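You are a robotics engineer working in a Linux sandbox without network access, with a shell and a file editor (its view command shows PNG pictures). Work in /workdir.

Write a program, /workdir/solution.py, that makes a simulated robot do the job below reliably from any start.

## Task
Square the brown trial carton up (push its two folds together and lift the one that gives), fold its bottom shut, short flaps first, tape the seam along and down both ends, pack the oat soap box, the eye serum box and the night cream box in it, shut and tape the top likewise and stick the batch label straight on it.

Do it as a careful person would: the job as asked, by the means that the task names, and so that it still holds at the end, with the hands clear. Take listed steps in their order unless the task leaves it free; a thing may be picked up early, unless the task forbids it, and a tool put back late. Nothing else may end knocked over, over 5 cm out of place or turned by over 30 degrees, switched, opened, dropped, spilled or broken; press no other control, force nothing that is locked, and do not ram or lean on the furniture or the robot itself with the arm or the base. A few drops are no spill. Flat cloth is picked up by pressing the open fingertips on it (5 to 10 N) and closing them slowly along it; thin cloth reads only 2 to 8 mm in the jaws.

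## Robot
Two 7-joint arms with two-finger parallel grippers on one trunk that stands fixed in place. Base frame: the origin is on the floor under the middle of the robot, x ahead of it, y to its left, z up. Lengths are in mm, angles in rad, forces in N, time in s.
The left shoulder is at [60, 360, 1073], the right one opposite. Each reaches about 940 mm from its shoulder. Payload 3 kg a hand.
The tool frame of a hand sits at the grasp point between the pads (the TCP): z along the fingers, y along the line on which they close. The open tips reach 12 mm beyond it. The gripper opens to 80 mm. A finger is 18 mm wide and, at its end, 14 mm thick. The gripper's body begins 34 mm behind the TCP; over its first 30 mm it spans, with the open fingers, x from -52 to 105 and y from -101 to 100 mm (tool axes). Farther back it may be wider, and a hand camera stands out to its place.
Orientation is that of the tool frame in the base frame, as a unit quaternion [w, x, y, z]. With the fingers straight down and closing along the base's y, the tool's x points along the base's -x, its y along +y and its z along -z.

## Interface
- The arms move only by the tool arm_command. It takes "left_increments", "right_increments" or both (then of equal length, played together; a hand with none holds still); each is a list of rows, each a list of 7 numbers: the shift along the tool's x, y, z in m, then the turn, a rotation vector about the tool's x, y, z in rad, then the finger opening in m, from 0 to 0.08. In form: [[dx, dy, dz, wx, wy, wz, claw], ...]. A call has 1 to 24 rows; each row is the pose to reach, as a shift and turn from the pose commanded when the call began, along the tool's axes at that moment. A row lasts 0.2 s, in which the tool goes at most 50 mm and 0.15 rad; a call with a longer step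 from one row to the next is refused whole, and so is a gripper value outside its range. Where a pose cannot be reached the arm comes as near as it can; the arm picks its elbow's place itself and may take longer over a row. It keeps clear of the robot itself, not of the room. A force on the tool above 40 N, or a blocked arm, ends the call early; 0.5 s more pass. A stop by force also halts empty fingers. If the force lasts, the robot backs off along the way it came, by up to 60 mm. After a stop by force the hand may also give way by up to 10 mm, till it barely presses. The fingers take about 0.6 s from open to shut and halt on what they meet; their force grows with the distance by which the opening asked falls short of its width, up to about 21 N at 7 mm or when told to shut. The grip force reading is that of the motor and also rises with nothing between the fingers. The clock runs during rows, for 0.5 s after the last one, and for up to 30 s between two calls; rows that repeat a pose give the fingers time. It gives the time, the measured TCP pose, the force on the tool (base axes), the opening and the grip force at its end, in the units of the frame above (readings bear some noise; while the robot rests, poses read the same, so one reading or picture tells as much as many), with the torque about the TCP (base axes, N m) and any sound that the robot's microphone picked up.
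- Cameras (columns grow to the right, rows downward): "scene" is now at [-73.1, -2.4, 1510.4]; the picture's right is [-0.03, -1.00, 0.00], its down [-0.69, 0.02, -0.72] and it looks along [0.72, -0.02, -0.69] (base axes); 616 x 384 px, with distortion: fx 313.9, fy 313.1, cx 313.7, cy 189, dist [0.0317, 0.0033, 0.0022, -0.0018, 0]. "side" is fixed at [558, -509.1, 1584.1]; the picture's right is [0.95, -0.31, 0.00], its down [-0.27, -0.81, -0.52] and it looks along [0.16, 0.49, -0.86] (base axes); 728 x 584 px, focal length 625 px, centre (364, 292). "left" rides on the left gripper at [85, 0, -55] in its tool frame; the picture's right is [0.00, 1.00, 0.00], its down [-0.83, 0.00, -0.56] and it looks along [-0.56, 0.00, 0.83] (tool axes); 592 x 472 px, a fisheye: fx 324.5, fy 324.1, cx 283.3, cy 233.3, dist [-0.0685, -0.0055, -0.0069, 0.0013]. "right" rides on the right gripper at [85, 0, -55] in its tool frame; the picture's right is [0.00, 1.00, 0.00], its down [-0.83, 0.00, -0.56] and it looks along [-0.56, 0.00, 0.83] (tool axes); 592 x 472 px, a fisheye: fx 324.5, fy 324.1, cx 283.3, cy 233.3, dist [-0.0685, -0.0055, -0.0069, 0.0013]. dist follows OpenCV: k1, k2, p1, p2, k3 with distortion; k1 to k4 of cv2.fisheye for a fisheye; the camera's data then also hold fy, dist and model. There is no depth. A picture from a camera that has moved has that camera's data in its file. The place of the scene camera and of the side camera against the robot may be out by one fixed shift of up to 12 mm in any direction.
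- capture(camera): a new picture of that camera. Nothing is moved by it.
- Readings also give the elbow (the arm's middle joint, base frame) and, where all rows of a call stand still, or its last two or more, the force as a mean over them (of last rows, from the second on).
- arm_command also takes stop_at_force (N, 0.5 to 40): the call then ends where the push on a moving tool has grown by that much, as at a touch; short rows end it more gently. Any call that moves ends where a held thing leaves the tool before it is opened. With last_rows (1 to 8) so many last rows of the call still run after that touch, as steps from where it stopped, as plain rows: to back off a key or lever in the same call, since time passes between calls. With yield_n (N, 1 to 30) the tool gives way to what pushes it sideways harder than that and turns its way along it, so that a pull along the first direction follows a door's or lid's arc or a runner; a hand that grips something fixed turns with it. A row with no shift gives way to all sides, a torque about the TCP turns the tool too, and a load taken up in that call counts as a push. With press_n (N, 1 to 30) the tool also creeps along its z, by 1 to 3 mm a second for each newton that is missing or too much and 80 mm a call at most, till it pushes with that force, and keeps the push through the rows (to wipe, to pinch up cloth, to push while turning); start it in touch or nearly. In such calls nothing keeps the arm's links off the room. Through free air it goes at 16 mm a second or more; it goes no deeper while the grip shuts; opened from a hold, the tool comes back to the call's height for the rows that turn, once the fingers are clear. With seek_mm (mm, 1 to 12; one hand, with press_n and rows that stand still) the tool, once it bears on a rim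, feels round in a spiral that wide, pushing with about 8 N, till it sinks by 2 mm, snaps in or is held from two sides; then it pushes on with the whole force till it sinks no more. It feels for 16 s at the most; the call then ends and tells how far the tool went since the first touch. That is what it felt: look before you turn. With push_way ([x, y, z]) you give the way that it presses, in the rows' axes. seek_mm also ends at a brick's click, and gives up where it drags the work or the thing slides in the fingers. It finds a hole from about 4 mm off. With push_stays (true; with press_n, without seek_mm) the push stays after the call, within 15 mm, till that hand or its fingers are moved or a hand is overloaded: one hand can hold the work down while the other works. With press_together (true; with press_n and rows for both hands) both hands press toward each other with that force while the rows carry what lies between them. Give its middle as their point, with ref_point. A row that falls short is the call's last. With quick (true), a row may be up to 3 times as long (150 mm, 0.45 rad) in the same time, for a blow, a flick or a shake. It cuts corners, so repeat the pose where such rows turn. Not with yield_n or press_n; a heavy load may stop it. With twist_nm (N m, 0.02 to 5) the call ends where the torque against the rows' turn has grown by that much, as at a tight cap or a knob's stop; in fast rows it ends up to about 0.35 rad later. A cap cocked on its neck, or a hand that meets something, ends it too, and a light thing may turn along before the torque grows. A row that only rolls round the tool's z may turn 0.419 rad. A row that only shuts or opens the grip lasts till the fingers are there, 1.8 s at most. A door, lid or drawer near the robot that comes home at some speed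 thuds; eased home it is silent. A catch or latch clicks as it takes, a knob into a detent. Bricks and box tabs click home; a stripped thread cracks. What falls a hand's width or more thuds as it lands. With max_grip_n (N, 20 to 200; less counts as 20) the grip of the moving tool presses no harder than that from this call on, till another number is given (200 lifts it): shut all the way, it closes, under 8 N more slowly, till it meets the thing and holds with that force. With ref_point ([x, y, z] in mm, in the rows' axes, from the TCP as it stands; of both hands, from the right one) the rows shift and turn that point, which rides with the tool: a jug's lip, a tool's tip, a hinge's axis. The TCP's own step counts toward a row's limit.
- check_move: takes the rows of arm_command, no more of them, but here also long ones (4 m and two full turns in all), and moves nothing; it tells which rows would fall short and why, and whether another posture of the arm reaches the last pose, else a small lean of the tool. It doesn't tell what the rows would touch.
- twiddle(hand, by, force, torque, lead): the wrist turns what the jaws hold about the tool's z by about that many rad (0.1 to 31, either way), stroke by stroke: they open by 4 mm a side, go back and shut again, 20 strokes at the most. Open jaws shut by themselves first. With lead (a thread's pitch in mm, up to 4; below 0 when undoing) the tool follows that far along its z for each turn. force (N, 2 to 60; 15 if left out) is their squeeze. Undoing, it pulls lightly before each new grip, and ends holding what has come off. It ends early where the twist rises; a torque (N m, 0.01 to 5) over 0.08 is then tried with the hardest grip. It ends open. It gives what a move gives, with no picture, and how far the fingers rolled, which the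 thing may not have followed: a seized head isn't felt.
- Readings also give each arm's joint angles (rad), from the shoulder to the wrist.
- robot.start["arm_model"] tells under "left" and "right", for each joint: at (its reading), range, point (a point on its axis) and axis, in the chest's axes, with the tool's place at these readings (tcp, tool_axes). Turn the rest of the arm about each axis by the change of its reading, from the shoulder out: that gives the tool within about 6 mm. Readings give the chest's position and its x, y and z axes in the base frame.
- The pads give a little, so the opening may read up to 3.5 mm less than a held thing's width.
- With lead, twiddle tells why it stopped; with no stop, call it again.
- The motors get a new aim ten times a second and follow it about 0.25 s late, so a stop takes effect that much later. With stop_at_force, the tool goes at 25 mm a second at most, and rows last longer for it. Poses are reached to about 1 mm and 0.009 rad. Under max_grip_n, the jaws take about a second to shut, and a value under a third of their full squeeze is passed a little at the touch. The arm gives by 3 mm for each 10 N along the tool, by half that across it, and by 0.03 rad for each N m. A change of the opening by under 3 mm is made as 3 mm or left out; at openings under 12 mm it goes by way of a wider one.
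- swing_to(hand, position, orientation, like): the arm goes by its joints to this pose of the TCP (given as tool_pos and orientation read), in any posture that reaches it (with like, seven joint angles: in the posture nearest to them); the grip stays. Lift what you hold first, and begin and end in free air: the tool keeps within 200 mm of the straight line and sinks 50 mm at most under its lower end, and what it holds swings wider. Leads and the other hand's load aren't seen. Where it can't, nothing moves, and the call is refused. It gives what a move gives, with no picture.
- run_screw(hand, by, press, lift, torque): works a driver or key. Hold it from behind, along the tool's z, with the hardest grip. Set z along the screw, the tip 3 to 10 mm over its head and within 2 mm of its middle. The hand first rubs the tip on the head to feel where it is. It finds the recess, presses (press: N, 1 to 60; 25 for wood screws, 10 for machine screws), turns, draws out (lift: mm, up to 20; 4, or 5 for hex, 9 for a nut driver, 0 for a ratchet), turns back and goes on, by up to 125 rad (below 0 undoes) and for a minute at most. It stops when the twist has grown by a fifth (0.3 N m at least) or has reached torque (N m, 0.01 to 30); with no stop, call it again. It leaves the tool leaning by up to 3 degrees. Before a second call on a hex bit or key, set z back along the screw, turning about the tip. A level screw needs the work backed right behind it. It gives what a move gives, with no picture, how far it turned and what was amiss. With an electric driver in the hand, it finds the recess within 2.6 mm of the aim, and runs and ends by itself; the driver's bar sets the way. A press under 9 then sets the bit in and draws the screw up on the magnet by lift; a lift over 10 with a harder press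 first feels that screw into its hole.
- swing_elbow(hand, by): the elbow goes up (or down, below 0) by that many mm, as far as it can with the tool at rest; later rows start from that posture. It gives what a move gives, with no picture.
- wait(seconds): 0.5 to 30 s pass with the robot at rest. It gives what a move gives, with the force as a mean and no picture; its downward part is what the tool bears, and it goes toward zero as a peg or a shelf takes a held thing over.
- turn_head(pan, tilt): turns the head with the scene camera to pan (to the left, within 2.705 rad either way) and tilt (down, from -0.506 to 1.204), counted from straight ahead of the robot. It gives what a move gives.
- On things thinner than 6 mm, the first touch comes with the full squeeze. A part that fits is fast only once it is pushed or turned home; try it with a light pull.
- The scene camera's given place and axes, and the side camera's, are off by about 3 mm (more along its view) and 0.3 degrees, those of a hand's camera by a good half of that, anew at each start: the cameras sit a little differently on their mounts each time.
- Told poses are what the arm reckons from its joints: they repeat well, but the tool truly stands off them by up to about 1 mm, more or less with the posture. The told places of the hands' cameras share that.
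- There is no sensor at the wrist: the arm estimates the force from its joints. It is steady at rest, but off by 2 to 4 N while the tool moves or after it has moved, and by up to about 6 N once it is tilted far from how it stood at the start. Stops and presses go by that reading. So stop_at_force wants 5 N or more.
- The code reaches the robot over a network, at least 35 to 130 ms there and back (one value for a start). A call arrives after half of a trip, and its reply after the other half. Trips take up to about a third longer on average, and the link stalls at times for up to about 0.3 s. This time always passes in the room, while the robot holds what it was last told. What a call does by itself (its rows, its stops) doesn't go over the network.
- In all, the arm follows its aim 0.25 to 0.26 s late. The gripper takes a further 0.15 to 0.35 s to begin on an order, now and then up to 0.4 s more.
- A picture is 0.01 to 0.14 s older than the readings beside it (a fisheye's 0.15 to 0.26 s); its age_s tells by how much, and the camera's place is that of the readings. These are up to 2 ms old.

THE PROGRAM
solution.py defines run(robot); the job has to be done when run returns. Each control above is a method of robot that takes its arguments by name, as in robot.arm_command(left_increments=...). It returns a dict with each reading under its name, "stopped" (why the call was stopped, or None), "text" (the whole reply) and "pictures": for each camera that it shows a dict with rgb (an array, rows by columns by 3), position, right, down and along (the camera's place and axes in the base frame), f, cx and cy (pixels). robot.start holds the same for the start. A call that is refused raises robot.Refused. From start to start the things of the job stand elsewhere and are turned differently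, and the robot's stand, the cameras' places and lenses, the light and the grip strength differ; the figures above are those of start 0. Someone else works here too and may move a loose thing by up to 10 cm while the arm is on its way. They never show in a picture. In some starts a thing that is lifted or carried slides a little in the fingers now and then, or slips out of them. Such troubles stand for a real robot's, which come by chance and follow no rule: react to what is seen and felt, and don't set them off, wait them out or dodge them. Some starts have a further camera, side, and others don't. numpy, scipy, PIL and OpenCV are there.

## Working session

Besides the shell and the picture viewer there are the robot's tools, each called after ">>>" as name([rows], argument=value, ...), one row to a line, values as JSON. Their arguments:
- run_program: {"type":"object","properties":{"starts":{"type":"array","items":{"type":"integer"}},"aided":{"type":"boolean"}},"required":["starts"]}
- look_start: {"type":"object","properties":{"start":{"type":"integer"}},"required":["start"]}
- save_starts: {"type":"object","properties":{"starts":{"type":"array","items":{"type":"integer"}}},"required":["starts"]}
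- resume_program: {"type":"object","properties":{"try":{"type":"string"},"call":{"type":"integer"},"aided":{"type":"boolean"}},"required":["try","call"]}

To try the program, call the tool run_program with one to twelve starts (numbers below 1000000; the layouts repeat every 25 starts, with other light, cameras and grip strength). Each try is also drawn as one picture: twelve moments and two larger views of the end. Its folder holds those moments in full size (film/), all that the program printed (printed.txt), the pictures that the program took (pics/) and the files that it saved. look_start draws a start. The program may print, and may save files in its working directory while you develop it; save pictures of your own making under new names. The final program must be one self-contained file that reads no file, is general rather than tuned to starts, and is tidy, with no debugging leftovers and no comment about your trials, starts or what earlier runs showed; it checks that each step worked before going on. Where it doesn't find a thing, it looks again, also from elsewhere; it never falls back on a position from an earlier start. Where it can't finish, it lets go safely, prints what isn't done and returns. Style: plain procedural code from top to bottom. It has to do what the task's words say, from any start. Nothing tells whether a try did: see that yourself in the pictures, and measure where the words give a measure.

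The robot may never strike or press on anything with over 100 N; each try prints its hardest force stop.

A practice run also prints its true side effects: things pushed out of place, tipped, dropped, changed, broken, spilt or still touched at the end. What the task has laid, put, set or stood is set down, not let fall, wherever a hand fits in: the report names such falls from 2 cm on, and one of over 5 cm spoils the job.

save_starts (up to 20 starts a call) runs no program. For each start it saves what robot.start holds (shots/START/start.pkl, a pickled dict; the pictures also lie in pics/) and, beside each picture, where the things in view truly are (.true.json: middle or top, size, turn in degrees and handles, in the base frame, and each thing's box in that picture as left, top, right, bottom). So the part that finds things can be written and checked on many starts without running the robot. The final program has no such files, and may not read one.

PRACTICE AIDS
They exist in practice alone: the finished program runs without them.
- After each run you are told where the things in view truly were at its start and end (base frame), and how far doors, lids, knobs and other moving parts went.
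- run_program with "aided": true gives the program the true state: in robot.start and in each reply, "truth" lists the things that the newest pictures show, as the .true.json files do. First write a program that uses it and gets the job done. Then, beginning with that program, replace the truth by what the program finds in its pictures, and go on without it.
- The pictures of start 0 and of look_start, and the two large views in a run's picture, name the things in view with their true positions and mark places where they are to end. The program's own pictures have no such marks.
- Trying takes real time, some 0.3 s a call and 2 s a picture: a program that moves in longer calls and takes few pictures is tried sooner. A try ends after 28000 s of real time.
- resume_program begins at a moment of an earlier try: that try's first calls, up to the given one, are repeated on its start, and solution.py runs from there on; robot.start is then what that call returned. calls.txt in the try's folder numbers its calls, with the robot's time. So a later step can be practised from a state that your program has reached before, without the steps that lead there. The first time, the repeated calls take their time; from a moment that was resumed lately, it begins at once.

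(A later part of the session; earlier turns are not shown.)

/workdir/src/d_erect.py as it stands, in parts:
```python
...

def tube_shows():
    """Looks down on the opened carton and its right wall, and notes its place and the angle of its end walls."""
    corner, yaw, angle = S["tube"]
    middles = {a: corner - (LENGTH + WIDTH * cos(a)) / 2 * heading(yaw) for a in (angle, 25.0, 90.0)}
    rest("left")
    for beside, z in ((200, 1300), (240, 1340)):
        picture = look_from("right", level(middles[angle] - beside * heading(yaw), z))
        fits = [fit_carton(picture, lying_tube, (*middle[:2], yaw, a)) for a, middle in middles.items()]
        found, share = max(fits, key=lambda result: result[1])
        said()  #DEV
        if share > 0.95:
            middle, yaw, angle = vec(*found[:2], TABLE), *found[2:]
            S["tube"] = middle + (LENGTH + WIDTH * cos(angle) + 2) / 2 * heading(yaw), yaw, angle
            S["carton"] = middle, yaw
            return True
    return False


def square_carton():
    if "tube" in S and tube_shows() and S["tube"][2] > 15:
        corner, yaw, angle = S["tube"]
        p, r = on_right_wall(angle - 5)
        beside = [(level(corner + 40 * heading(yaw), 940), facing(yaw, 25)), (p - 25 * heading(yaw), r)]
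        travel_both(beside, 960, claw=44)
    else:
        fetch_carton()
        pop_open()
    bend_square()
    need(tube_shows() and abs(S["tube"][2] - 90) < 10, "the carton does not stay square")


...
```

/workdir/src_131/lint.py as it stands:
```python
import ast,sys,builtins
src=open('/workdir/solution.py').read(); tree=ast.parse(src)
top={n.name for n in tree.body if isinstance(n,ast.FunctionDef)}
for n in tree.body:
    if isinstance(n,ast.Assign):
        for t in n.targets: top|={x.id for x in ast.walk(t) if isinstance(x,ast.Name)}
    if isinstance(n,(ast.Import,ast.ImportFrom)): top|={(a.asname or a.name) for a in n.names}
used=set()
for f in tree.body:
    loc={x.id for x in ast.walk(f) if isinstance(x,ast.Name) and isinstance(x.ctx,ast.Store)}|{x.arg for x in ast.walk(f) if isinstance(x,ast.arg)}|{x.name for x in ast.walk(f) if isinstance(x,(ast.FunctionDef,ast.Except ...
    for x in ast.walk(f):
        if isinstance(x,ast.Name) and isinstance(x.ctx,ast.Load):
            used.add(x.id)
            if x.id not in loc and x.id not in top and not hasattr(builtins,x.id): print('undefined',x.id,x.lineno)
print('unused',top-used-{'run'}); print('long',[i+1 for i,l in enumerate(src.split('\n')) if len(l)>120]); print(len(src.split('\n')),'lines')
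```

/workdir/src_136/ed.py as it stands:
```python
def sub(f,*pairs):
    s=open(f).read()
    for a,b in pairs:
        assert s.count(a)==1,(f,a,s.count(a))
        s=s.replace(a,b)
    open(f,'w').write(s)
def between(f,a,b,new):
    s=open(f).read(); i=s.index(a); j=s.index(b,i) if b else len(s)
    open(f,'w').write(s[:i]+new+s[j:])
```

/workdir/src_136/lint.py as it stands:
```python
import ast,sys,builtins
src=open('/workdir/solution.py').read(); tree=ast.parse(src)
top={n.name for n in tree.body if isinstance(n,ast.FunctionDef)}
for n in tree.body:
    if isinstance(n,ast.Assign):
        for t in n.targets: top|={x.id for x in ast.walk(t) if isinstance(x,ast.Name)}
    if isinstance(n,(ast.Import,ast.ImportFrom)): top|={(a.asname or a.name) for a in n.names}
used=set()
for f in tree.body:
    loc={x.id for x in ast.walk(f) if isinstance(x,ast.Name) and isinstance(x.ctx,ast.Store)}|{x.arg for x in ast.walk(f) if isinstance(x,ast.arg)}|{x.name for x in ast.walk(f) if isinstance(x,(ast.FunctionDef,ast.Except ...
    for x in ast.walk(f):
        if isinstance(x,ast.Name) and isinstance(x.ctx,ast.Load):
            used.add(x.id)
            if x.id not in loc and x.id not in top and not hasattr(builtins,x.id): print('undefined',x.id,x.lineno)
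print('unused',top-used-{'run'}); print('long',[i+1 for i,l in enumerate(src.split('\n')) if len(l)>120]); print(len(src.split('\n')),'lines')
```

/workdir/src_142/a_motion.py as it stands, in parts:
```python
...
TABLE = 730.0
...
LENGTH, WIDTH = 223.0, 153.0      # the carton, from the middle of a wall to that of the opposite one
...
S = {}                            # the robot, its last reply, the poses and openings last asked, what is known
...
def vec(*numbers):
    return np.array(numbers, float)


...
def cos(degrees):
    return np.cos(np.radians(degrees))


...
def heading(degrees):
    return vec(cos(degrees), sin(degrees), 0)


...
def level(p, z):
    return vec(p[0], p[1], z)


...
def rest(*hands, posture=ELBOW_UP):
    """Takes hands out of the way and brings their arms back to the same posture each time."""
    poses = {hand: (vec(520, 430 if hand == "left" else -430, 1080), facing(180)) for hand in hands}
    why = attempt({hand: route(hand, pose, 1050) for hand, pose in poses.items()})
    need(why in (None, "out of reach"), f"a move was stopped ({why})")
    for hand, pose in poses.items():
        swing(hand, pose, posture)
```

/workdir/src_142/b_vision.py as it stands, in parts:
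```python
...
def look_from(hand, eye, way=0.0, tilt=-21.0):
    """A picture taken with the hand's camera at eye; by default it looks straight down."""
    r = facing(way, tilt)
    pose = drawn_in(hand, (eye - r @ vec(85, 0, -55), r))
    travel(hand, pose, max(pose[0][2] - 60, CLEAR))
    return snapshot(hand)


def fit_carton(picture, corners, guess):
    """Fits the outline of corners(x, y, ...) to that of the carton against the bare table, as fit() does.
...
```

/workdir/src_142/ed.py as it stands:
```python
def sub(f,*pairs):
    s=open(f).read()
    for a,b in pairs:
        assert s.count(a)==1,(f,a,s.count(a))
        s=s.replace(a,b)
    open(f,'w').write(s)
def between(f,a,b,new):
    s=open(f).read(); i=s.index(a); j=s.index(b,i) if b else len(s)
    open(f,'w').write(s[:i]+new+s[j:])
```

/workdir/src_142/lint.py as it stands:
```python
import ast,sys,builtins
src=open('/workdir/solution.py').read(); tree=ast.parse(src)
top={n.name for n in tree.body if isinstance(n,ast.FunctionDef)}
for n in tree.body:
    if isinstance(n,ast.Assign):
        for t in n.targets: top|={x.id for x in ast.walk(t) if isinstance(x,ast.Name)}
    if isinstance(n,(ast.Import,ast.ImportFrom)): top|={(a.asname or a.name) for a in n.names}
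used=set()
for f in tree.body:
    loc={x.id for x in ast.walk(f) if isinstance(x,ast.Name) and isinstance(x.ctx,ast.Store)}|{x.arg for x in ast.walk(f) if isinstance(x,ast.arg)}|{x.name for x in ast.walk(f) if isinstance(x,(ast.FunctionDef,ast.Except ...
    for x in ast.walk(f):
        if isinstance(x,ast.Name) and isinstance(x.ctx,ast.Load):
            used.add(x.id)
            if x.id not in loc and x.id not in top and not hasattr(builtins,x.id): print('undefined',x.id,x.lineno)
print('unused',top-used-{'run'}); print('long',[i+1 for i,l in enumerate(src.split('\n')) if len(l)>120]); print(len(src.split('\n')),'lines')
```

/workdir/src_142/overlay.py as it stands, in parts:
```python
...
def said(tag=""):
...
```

```bash
cd /workdir/src; grep -n "tube_shows\|\"tube\"" *.py | grep -v overlay; cp ../src_142/d_erect.py d_erect.py; PYTHONPATH=. python3 - <<'E'
from ed import *
s=open('d_erect.py').read()
a=s.index('def tube_shows'); b=s.index('def square_carton')
s=s[:a]+'''def fold_offset(yaw, angle):
    """The way from the middle of the opened carton to its left fold."""
    return (LENGTH + WIDTH * cos(angle) + 2) / 2 * heading(yaw)


def tube_shows():
    """Looks down on the opened carton and its right wall, and notes its place and the angle of its end walls.

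    Low and upright walls can have much the same outline, so a fit also counts by how near it leaves the left fold.
    """
    corner, yaw, angle = S["tube"]

    def merit(result):
        (x, y, *turns), share = result
        return share - np.linalg.norm(vec(x, y, TABLE) + fold_offset(*turns) - corner) / 5000
    rest("left")
    for beside, z in ((200, 1300), (240, 1340)):
        picture = look_from("right", level(corner - fold_offset(yaw, angle) - beside * heading(yaw), z))
        guesses = [(*(corner - fold_offset(yaw, start))[:2], yaw, start) for start in (25.0, 90.0)]
        (x, y, *turns), share = max([fit_carton(picture, lying_tube, guess) for guess in guesses], key=merit)
        said()  #DEV
        if share > 0.95:
            S["tube"] = vec(x, y, TABLE) + fold_offset(*turns), *turns
            S["carton"] = vec(x, y, TABLE), turns[0]
            return True
    return False


'''+s[b:]
open('d_erect.py','w').write(s)
E
sed -n '/^def turn_bottom_up/,/^def /p' d_erect.py; cat overlay.py | head -80; sed -n 120,140p ../runs/142_start731/calls.txt | cut -c1-200
```

```text
d_erect.py:66:    corner, yaw, _ = S["tube"]
d_erect.py:74:    corner, yaw, _ = S["tube"]
d_erect.py:105:    S["tube"] = middle + ((measured("left")[0] - middle) @ way - 11) * way, yaw, 25.0
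d_erect.py:115:    print("    tube", S["tube"]); peek()  #DEV
d_erect.py:120:    corner, yaw, angle = S["tube"]
d_erect.py:139:    S["tube"] = corner, yaw, 90.0
d_erect.py:146:def tube_shows():
d_erect.py:148:    corner, yaw, angle = S["tube"]
d_erect.py:158:            S["tube"] = middle + (LENGTH + WIDTH * cos(angle) + 2) / 2 * heading(yaw), yaw, angle
d_erect.py:165:    if "tube" in S and tube_shows() and S["tube"][2] > 15:
d_erect.py:166:        corner, yaw, angle = S["tube"]
d_erect.py:174:    need(tube_shows() and abs(S["tube"][2] - 90) < 10, "the carton does not stay square")
def turn_bottom_up():
    goal = vec(705, S["carton"][0][1], BOTTOM_UP - 52)
    quarter_turn((lying_tube, 90), (standing_carton, BOTTOM_UP, *OPEN), TABLE + 78.5, vec(-20, 0, 40), -35, goal)


def turn_on_its_side():


# ================= DEV OVERLAY =================
import pickle, base64, copy, zlib, traceback, time as _time, sys as _sys
np.set_printoptions(precision=1, suppress=True, linewidth=200)
D = {"n": 0, "marks": [], "T": {}, "depth": 0}
class Proxy:
    def __init__(self, robot): self._r = robot; self.start = robot.start; self.Refused = robot.Refused
    def __getattr__(self, name):
        f = getattr(self._r, name)
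        def call(**k):
            r = f(**k)
            D["n"] += 1
            if name == "capture":
                T = r.get("truth") or []
                if isinstance(T, dict): T = T["things"]
                D["new"] = {t["name"].replace("brown trial carton", "").strip() or "C": t for t in T}
                D["T"].update(D["new"])
                D.setdefault("truths", []).append((D["n"], k["camera"], D["new"]))
            else:
                open("joints.txt", "a").write(f"{D['n']} {name} " + " | ".join(f"{np.array(r[h + '_tool_pos'])} {np.round(np.degrees(r[h + '_joint angles'])).astype(int)} {np.round(r[h + '_elbow']).astype(int)}" for h in HANDS) + "\n")
                for l in r["text"].split("\n"):
                    if l.startswith("heard") and "rip" not in l: print("   **", D["n"], l[:100])
                if r.get("stopped") and "changed by as much" not in r["stopped"]: print("   !!", D["n"], r["stopped"][:150])
                if "out of reach" in r["text"]: print("   !!", D["n"], [l[:200] for l in r["text"].split("\n") if "out of reach" in l])
            return r
        return call
def mark(name):
    D["marks"].append((name, D["n"], zlib.compress(pickle.dumps({k: v for k, v in S.items() if k not in ("robot", "last")}))))
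def traced(name):
    f = globals()[name]
    def g(*a, **k):
        mark(name); print("  " * D["depth"] + f"> {name} @{D['n']} t={S['last']['time_s']:.0f}")
        D["depth"] += 1
        try: return f(*a, **k)
        finally: D["depth"] -= 1
    globals()[name] = g
def show(tag="", hands=HANDS):
    for h in ([hands] if isinstance(hands, str) else hands):
        p, R = measured(h)
        print(f"    [{tag}] @{D['n']} {h[0]} {p} e{p - S['aim'][h][0]} F{force(h)} g{gap(h)}")
def roller():
    m, yaw = S["carton"]; A = turned(UP, yaw)
    f = lambda pose: (pose[0] + pose[1] @ turned(Y, S.get('cocked', 0)) @ ROLLER - level(m, 0)) @ A
    p, R = measured('left'); rot = Rotation.from_matrix(S['aim']['left'][1].T @ R).as_rotvec()[2] / 0.03
    print(f"    roller @{D['n']} {f(measured('left'))} e {f(measured('left')) - f(S['aim']['left'])} F {(force('left') @ A)[[0, 2]]} M {vec(*S['last']['left_moment']) @ R[:, 2]:.2f} T {rot:.2f} g{gap('left')} R {(force('right') @ A)[[0, 2]]} {''.join(s[0] for s in S['sounds'])}")
def gun_in_hand():
    S["robot"].capture(camera="scene")
    t = D["new"].get("blue tape gun"); p, R = measured("left")
    print("        gun in hand", t and (vec(*t["centre"]) - p) @ R, t and [(vec(*h) - p) @ R for h in t.get("handles", [])], t and t.get("handles") and "droop %.1f" % np.degrees((((vec(*t["centre"]) - vec(*t["handles"][0])) @ R)[2] + 0.7) / 94))
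def peek(tag="", *cams):
    if not PEEK: return
    for cam in cams or (("side",) if D.get("side") else ("scene",)):
        if cam != "side" or D.get("side"): S["robot"].capture(camera=cam)
    said(tag)
def said(tag=""):
    d = D.get("new", {})
    short = lambda n: "".join(w[0] for w in n.split()[:2])
    text = " ".join(f"{short(n)}={t['now']:.0f}" for n, t in sorted(d.items()) if "now" in t)
    for a, b in (("left wall", "right wall"),):
        if a in d and b in d:
            p, q = np.array(d[a]["centre"]), np.array(d[b]["centre"]); text += f" | mid {(p + q) / 2} az {azimuth(p - q):.1f}"
    text += "".join(f" | {n} {t.get('centre', t.get('top'))} y{t['yaw']:.0f} t{t.get('tilt')}" for n, t in d.items() if n in ("C", "inside"))
    if d: print(f"    T {tag} @{D['n']}", text)
def true(name):
    t = D.get("new", {}).get(name)
    return t and (t.get("centre"), t.get("yaw"), t.get("tilt"))
for _n in TRACE: 
    if _n in globals(): traced(_n)
_run = run
STRICT = False; DROP = False; FIRST, LAST = 0, 99
def go_on(first, last=99):
    global FIRST, LAST, begin
    FIRST, LAST = first, last
    keep, begin = begin, lambda robot: None
    try: _run(S["robot"])
    finally: begin = keep
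def run(robot):
    t0 = _time.time()
    out = _sys.stdout; _sys.stdout = open("log.txt", "w", buffering=1)
120 221.3 s arm_command
121 222.3 s arm_command
122 223.4 s arm_command
123 224.5 s arm_command
124 225.4 s arm_command
125 226.4 s arm_command
126 227.3 s arm_command
127 228.3 s arm_command
128 229.2 s arm_command
129 239.8 s wait
130 243.1 s arm_command
131 245.5 s arm_command
132 246.6 s arm_command
133 252.1 s arm_command
134 256.9 s swing_to
135 261.9 s arm_command
136 262.9 s wait
137 263.0 s capture
138 265.1 s arm_command
139 266.8 s arm_command
140 267.6 s arm_command
```

```bash
cd /workdir/src; sed -n 80,120p overlay.py; PEEK=0 ./mk.py dev '
S.update(front=565, edge=-521, tube=(vec(701.7,62.3,730),89.7,90.0))
S["claw"]={"left":0.0,"right":44.0}
print(tube_shows(), S["tube"])
go_on(2,5)
'
```

```text
    out = _sys.stdout; _sys.stdout = open("log.txt", "w", buffering=1)
    robot = Proxy(robot)
    D["side"] = "side" in robot.start.get("pictures", {})
    try:
        if SAVED:
            D["n"], D["side"], blob = pickle.loads(base64.b64decode(SAVED))
            S.update(pickle.loads(zlib.decompress(blob))); S.update(robot=robot, last=robot.start)
            if "left_tool_pos" not in S["last"]: pause(0.5)
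        elif CODE: begin(robot)
        if CODE: exec(CODE, globals())
        else: _run(robot)
    except Exception:
        print("DEV EXC", D["n"], "".join(traceback.format_exc().splitlines(True)[-7:]))
    finally:
        mark("end")
        pickle.dump((D["side"], D["marks"], D.get("truths")), open("state.pkl", "wb"))
        print(f"END @{D['n']} t={S['last'].get('time_s')} real={_time.time() - t0:.0f}")
        _sys.stdout.close(); _sys.stdout = out
        print("".join(l[:200] for l in open("log.txt").readlines()[-2:]))
```

>>> resume_program(try="142_start731", call=133)

```text
start 731: the program ran to its end; ended at 454 s after 74 calls; force stops 0; side effects: none; picture: runs/144_start731/film.png
truly, at the start (base frame, mm): brown trial carton middle [649.0, 132.0, 732.0], turned -83.0 degrees; oat soap box middle [705.0, -218.0, 745.0], turned 170.0 degrees; brown trial carton inside top [604.0, 127.0, 808.0], turned -83.0 degrees; eye serum box middle [660.0, -355.0, 747.0], turned 44.0 degrees; night cream box middle [872.0, -130.0, 750.0], turned 46.0 degrees; batch label middle [710.0, 342.0, 805.0], turned -87.0 degrees; brown trial carton back bottom flap middle [578.0, -27.0, 741.0], turned to 0.0 degrees (shut 90.0, open 0.0); brown trial carton back wall middle [666.0, -17.0, 741.0], turned to 178.0 degrees (shut 90.0, open 0.0); label feeder middle [736.0, 343.0, 767.0], turned -87.0 degrees; brown trial carton back top flap middle [754.0, -7.0, 741.0], turned to 0.0 degrees (shut 90.0, open 0.0); brown trial carton left wall middle [645.0, 167.0, 738.0], turned to 2.0 degrees (shut 90.0, open 0.0); brown trial carton left bottom flap middle [560.0, 157.0, 738.0], turned to 0.0 degrees (shut 90.0, open 0.0); brown trial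 carton front bottom flap middle [560.0, 122.0, 732.0], turned to 0.0 degrees (shut 90.0, open 0.0); brown trial carton left top flap middle [729.0, 177.0, 738.0], turned to 0.0 degrees (shut 90.0, open 0.0); brown trial carton front top flap middle [737.0, 142.0, 732.0], turned to 0.0 degrees (shut 90.0, open 0.0); blue tape gun middle [764.0, 519.0, 759.0], turned 10.0 degrees
truly, at the end (base frame, mm): brown trial carton middle [618.0, 116.0, 856.0], turned -141.0 degrees; oat soap box middle [627.0, -457.0, 745.0], turned 170.0 degrees; brown trial carton inside top [665.0, 56.0, 901.0], turned -141.0 degrees; eye serum box middle [830.0, -458.0, 747.0], turned -7.0 degrees; night cream box middle [721.0, -458.0, 750.0], turned -8.0 degrees; batch label middle [710.0, 342.0, 805.0], turned -87.0 degrees; brown trial carton right bottom flap middle [575.0, -16.0, 941.0], turned to -0.3 degrees (shut 90.0, open 0.0); brown trial carton front bottom flap middle [602.0, 135.0, 936.0], turned to -40.9 degrees (shut 90.0, open 0.0); brown trial carton back bottom flap middle [723.0, -27.0, 937.0], turned to -39.2 degrees (shut 90.0, open 0.0); brown trial carton left bottom flap middle [750.0, 123.0, 941.0], turned to 0.3 degrees (shut 90.0, open 0.0); brown trial carton right wall middle [575.0, -16.0, 856.0], turned to 87.3 degrees (shut 90.0, open 0.0); brown trial carton back wall middle [708.0, -9.0, 856.0], turned to 92.7 degrees (shut 90.0, open 0.0); label feeder middle [736.0, 343.0, 767.0], turned -87.0 degrees; brown trial carton left wall middle [750.0, 123.0, 856.0], turned to 87.3 degrees (shut 90.0, open 0.0); blue tape gun middle [764.0, 519.0, 759.0], turned 10.0 degrees
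truly, parts that move: brown trial carton back bottom flap turns from 90 (shut) to 0 (open) degrees: 0 at the start, -73.3 to 1.1 on the way, -39.2 at the end; brown trial carton back wall turns from 90 (shut) to 0 (open) degrees: 178 at the start, 45 to 178 on the way, 92.7 at the end; brown trial carton back top flap turns from 90 (shut) to 0 (open) degrees: 0 at the start, 0 to 1.3 on the way, 0.8 at the end; brown trial carton left wall turns from 90 (shut) to 0 (open) degrees: 2 at the start, 2 to 135 on the way, 87.3 at the end; brown trial carton left bottom flap turns from 90 (shut) to 0 (open) degrees: 0 at the start, 0 to 0.3 on the way, 0.3 at the end; brown trial carton front bottom flap turns from 90 (shut) to 0 (open) degrees: 0 at the start, -76.2 to 1.1 on the way, -40.9 at the end; brown trial carton left top flap turns from 90 (shut) to 0 (open) degrees: 0 at the start, 0 to 0 on the way, 0 at the end; brown trial carton front top flap turns from 90 (shut) to 0 (open) degrees: 0 at the start, -0.3 to 1.2 on the way, 0.2 at the end
The carton is packed, taped and labelled.
END @74 t=453.5 real=152
```

```bash
cd /workdir/runs/144_start731; cut -c1-220 log.txt | head -70
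```

```text
    fit [(array([720.3, -80.9,  86.7,  28.6]), np.float64(0.987))]
    fit [(array([ 697.1, -127.5,   88.4,  106.4]), np.float64(0.951)), (array([ 695.9, -127.3,   88.8,  106.1]), np.float64(0.959))]
True (array([730.8,  98.4, 730. ]), np.float64(86.65090046080168), np.float64(28.62585890545549))
STEP 2 square the carton @5 t=265
    fit [(array([721.2, -81.5,  86.6,  28.3]), np.float64(0.989))]
    fit [(array([ 698.5, -130.7,   88. ,  101.3]), np.float64(0.954)), (array([ 697.3, -130.7,   88.5,  100.9]), np.float64(0.962))]
> bend_square @11 t=277
    [flap] @15 l [603.9  -5.9 747.2] e[ 0.4 -1.3  8.4] F[ 1.5  0.2 19. ] g0.0
    [125] @17 l [603.9  -6.  747.2] e[ 0.4 -1.4  8.4] F[ 0.7  0.8 18.5] g0.0
    [125] @17 r [722.6 -61.1 855.7] e[ 0.2 -0.5 -0. ] F[0.1 0.6 1.1] g44.1
    [128] @18 r [722.8 -51.6 848.8] e[-0.1  0.1  0.3] F[ 1.1 -0.1  2.1] g44.1
    [130] @19 r [723.2 -48.2 845.3] e[ 0.1 -0.1  0.1] F[-0.2  0.6  3.2] g44.1
    [132] @20 r [723.4 -44.6 841.7] e[ 0.1 -0.  -0.1] F[-1.2  0.1  3.1] g44.1
    [134] @21 r [723.4 -44.1 840.1] e[-0.1 -2.9  1.8] F[-2.5 -3.8  7.2] g43.8
    fit [(array([725.6,  41.1,  89. ,  31.6]), np.float64(0.958)), (array([725.8,  40.8,  88.8,  32.1]), np.float64(0.977))]
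    fit [(array([722.8, -12.6,  86.7,  90.6]), np.float64(0.99))]
STEP 3 turn it bottom up @30 t=335
> tumble @30 t=335
    [clasp 113.5] @34 l [709.1 116.1 851.1] e[0.8 3.7 0.1] F[3.5 8.8 4.2] g49.8
    [clasp 113.5] @34 r [ 694.3 -139.2  850.6] e[ 0.4 -4.2 -0.4] F[-2.4 -1.5  2.1] g50.1
    [turned] @36 l [747.3 115.1 897.2] e[0.3 3.7 0.3] F[1.9 8.1 4.5] g49.5
    [turned] @36 r [ 748.  -139.9  896.4] e[ 1.  -3.3 -0.5] F[-1.3  1.3  0.3] g50.1
    [down] @37 l [747.5 114.3 878.6] e[0.5 2.9 1.7] F[2.9 6.5 8.1] g49.8
    [down] @37 r [ 748.4 -140.4  878. ] e[ 1.4 -3.8  1.1] F[-2.1  0.   3.4] g50.1
    fit [(array([680.9,  -2.6,  90.3]), np.float64(0.779))]
    fit [(array([703.3, -12.6,  90. ]), np.float64(0.982))]
STEP 4 open out its bottom @45 t=376
    fit [(array([704.2, -12.4,  90. ]), np.float64(0.981))]
    fit [(array([659.5, -12.3,  89.9]), np.float64(0.981))]
> slide_by_flap @48 t=379
    [flap] @51 r [628.2 -12.  975.3] e[ 0.5  0.4 -0.2] F[ 0.1 -0.4  1.3] g3.3
    fit [(array([663.3,  55.3,  38.4]), np.float64(0.98))]
    fit [(array([626.4,  82.5,  48.5]), np.float64(0.776)), (array([624.8,  83.4,  48.4]), np.float64(0.807))]
    fit [(array([683.2,  46.8,  65.5]), np.float64(0.757))]
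    fit [(array([662.9,  55.2,  38.1]), np.float64(0.985))]
The carton is packed, taped and labelled.
END @74 t=453.5 real=152
```

```bash
cd /workdir/src; ./mk.py final; python3 lint.py; wc -l ../solution.py; md5sum ../solution.py; rm -rf ../src_145; cp -r ../src ../src_145; grep -n -i "truth\|side\"\|DEV\|start [0-9]\|trial" ../solution.py | head
```

```text
unused set()
long []
1971 lines
1970 ../solution.py
75cf83a99ad7b4b136261aa7cf93da1b  ../solution.py
926:    raise RuntimeError("the boxes could not be set aside")
1946:             ("set the boxes aside", park_boxes),
1953:             ("turn it on its side", turn_on_its_side),
```

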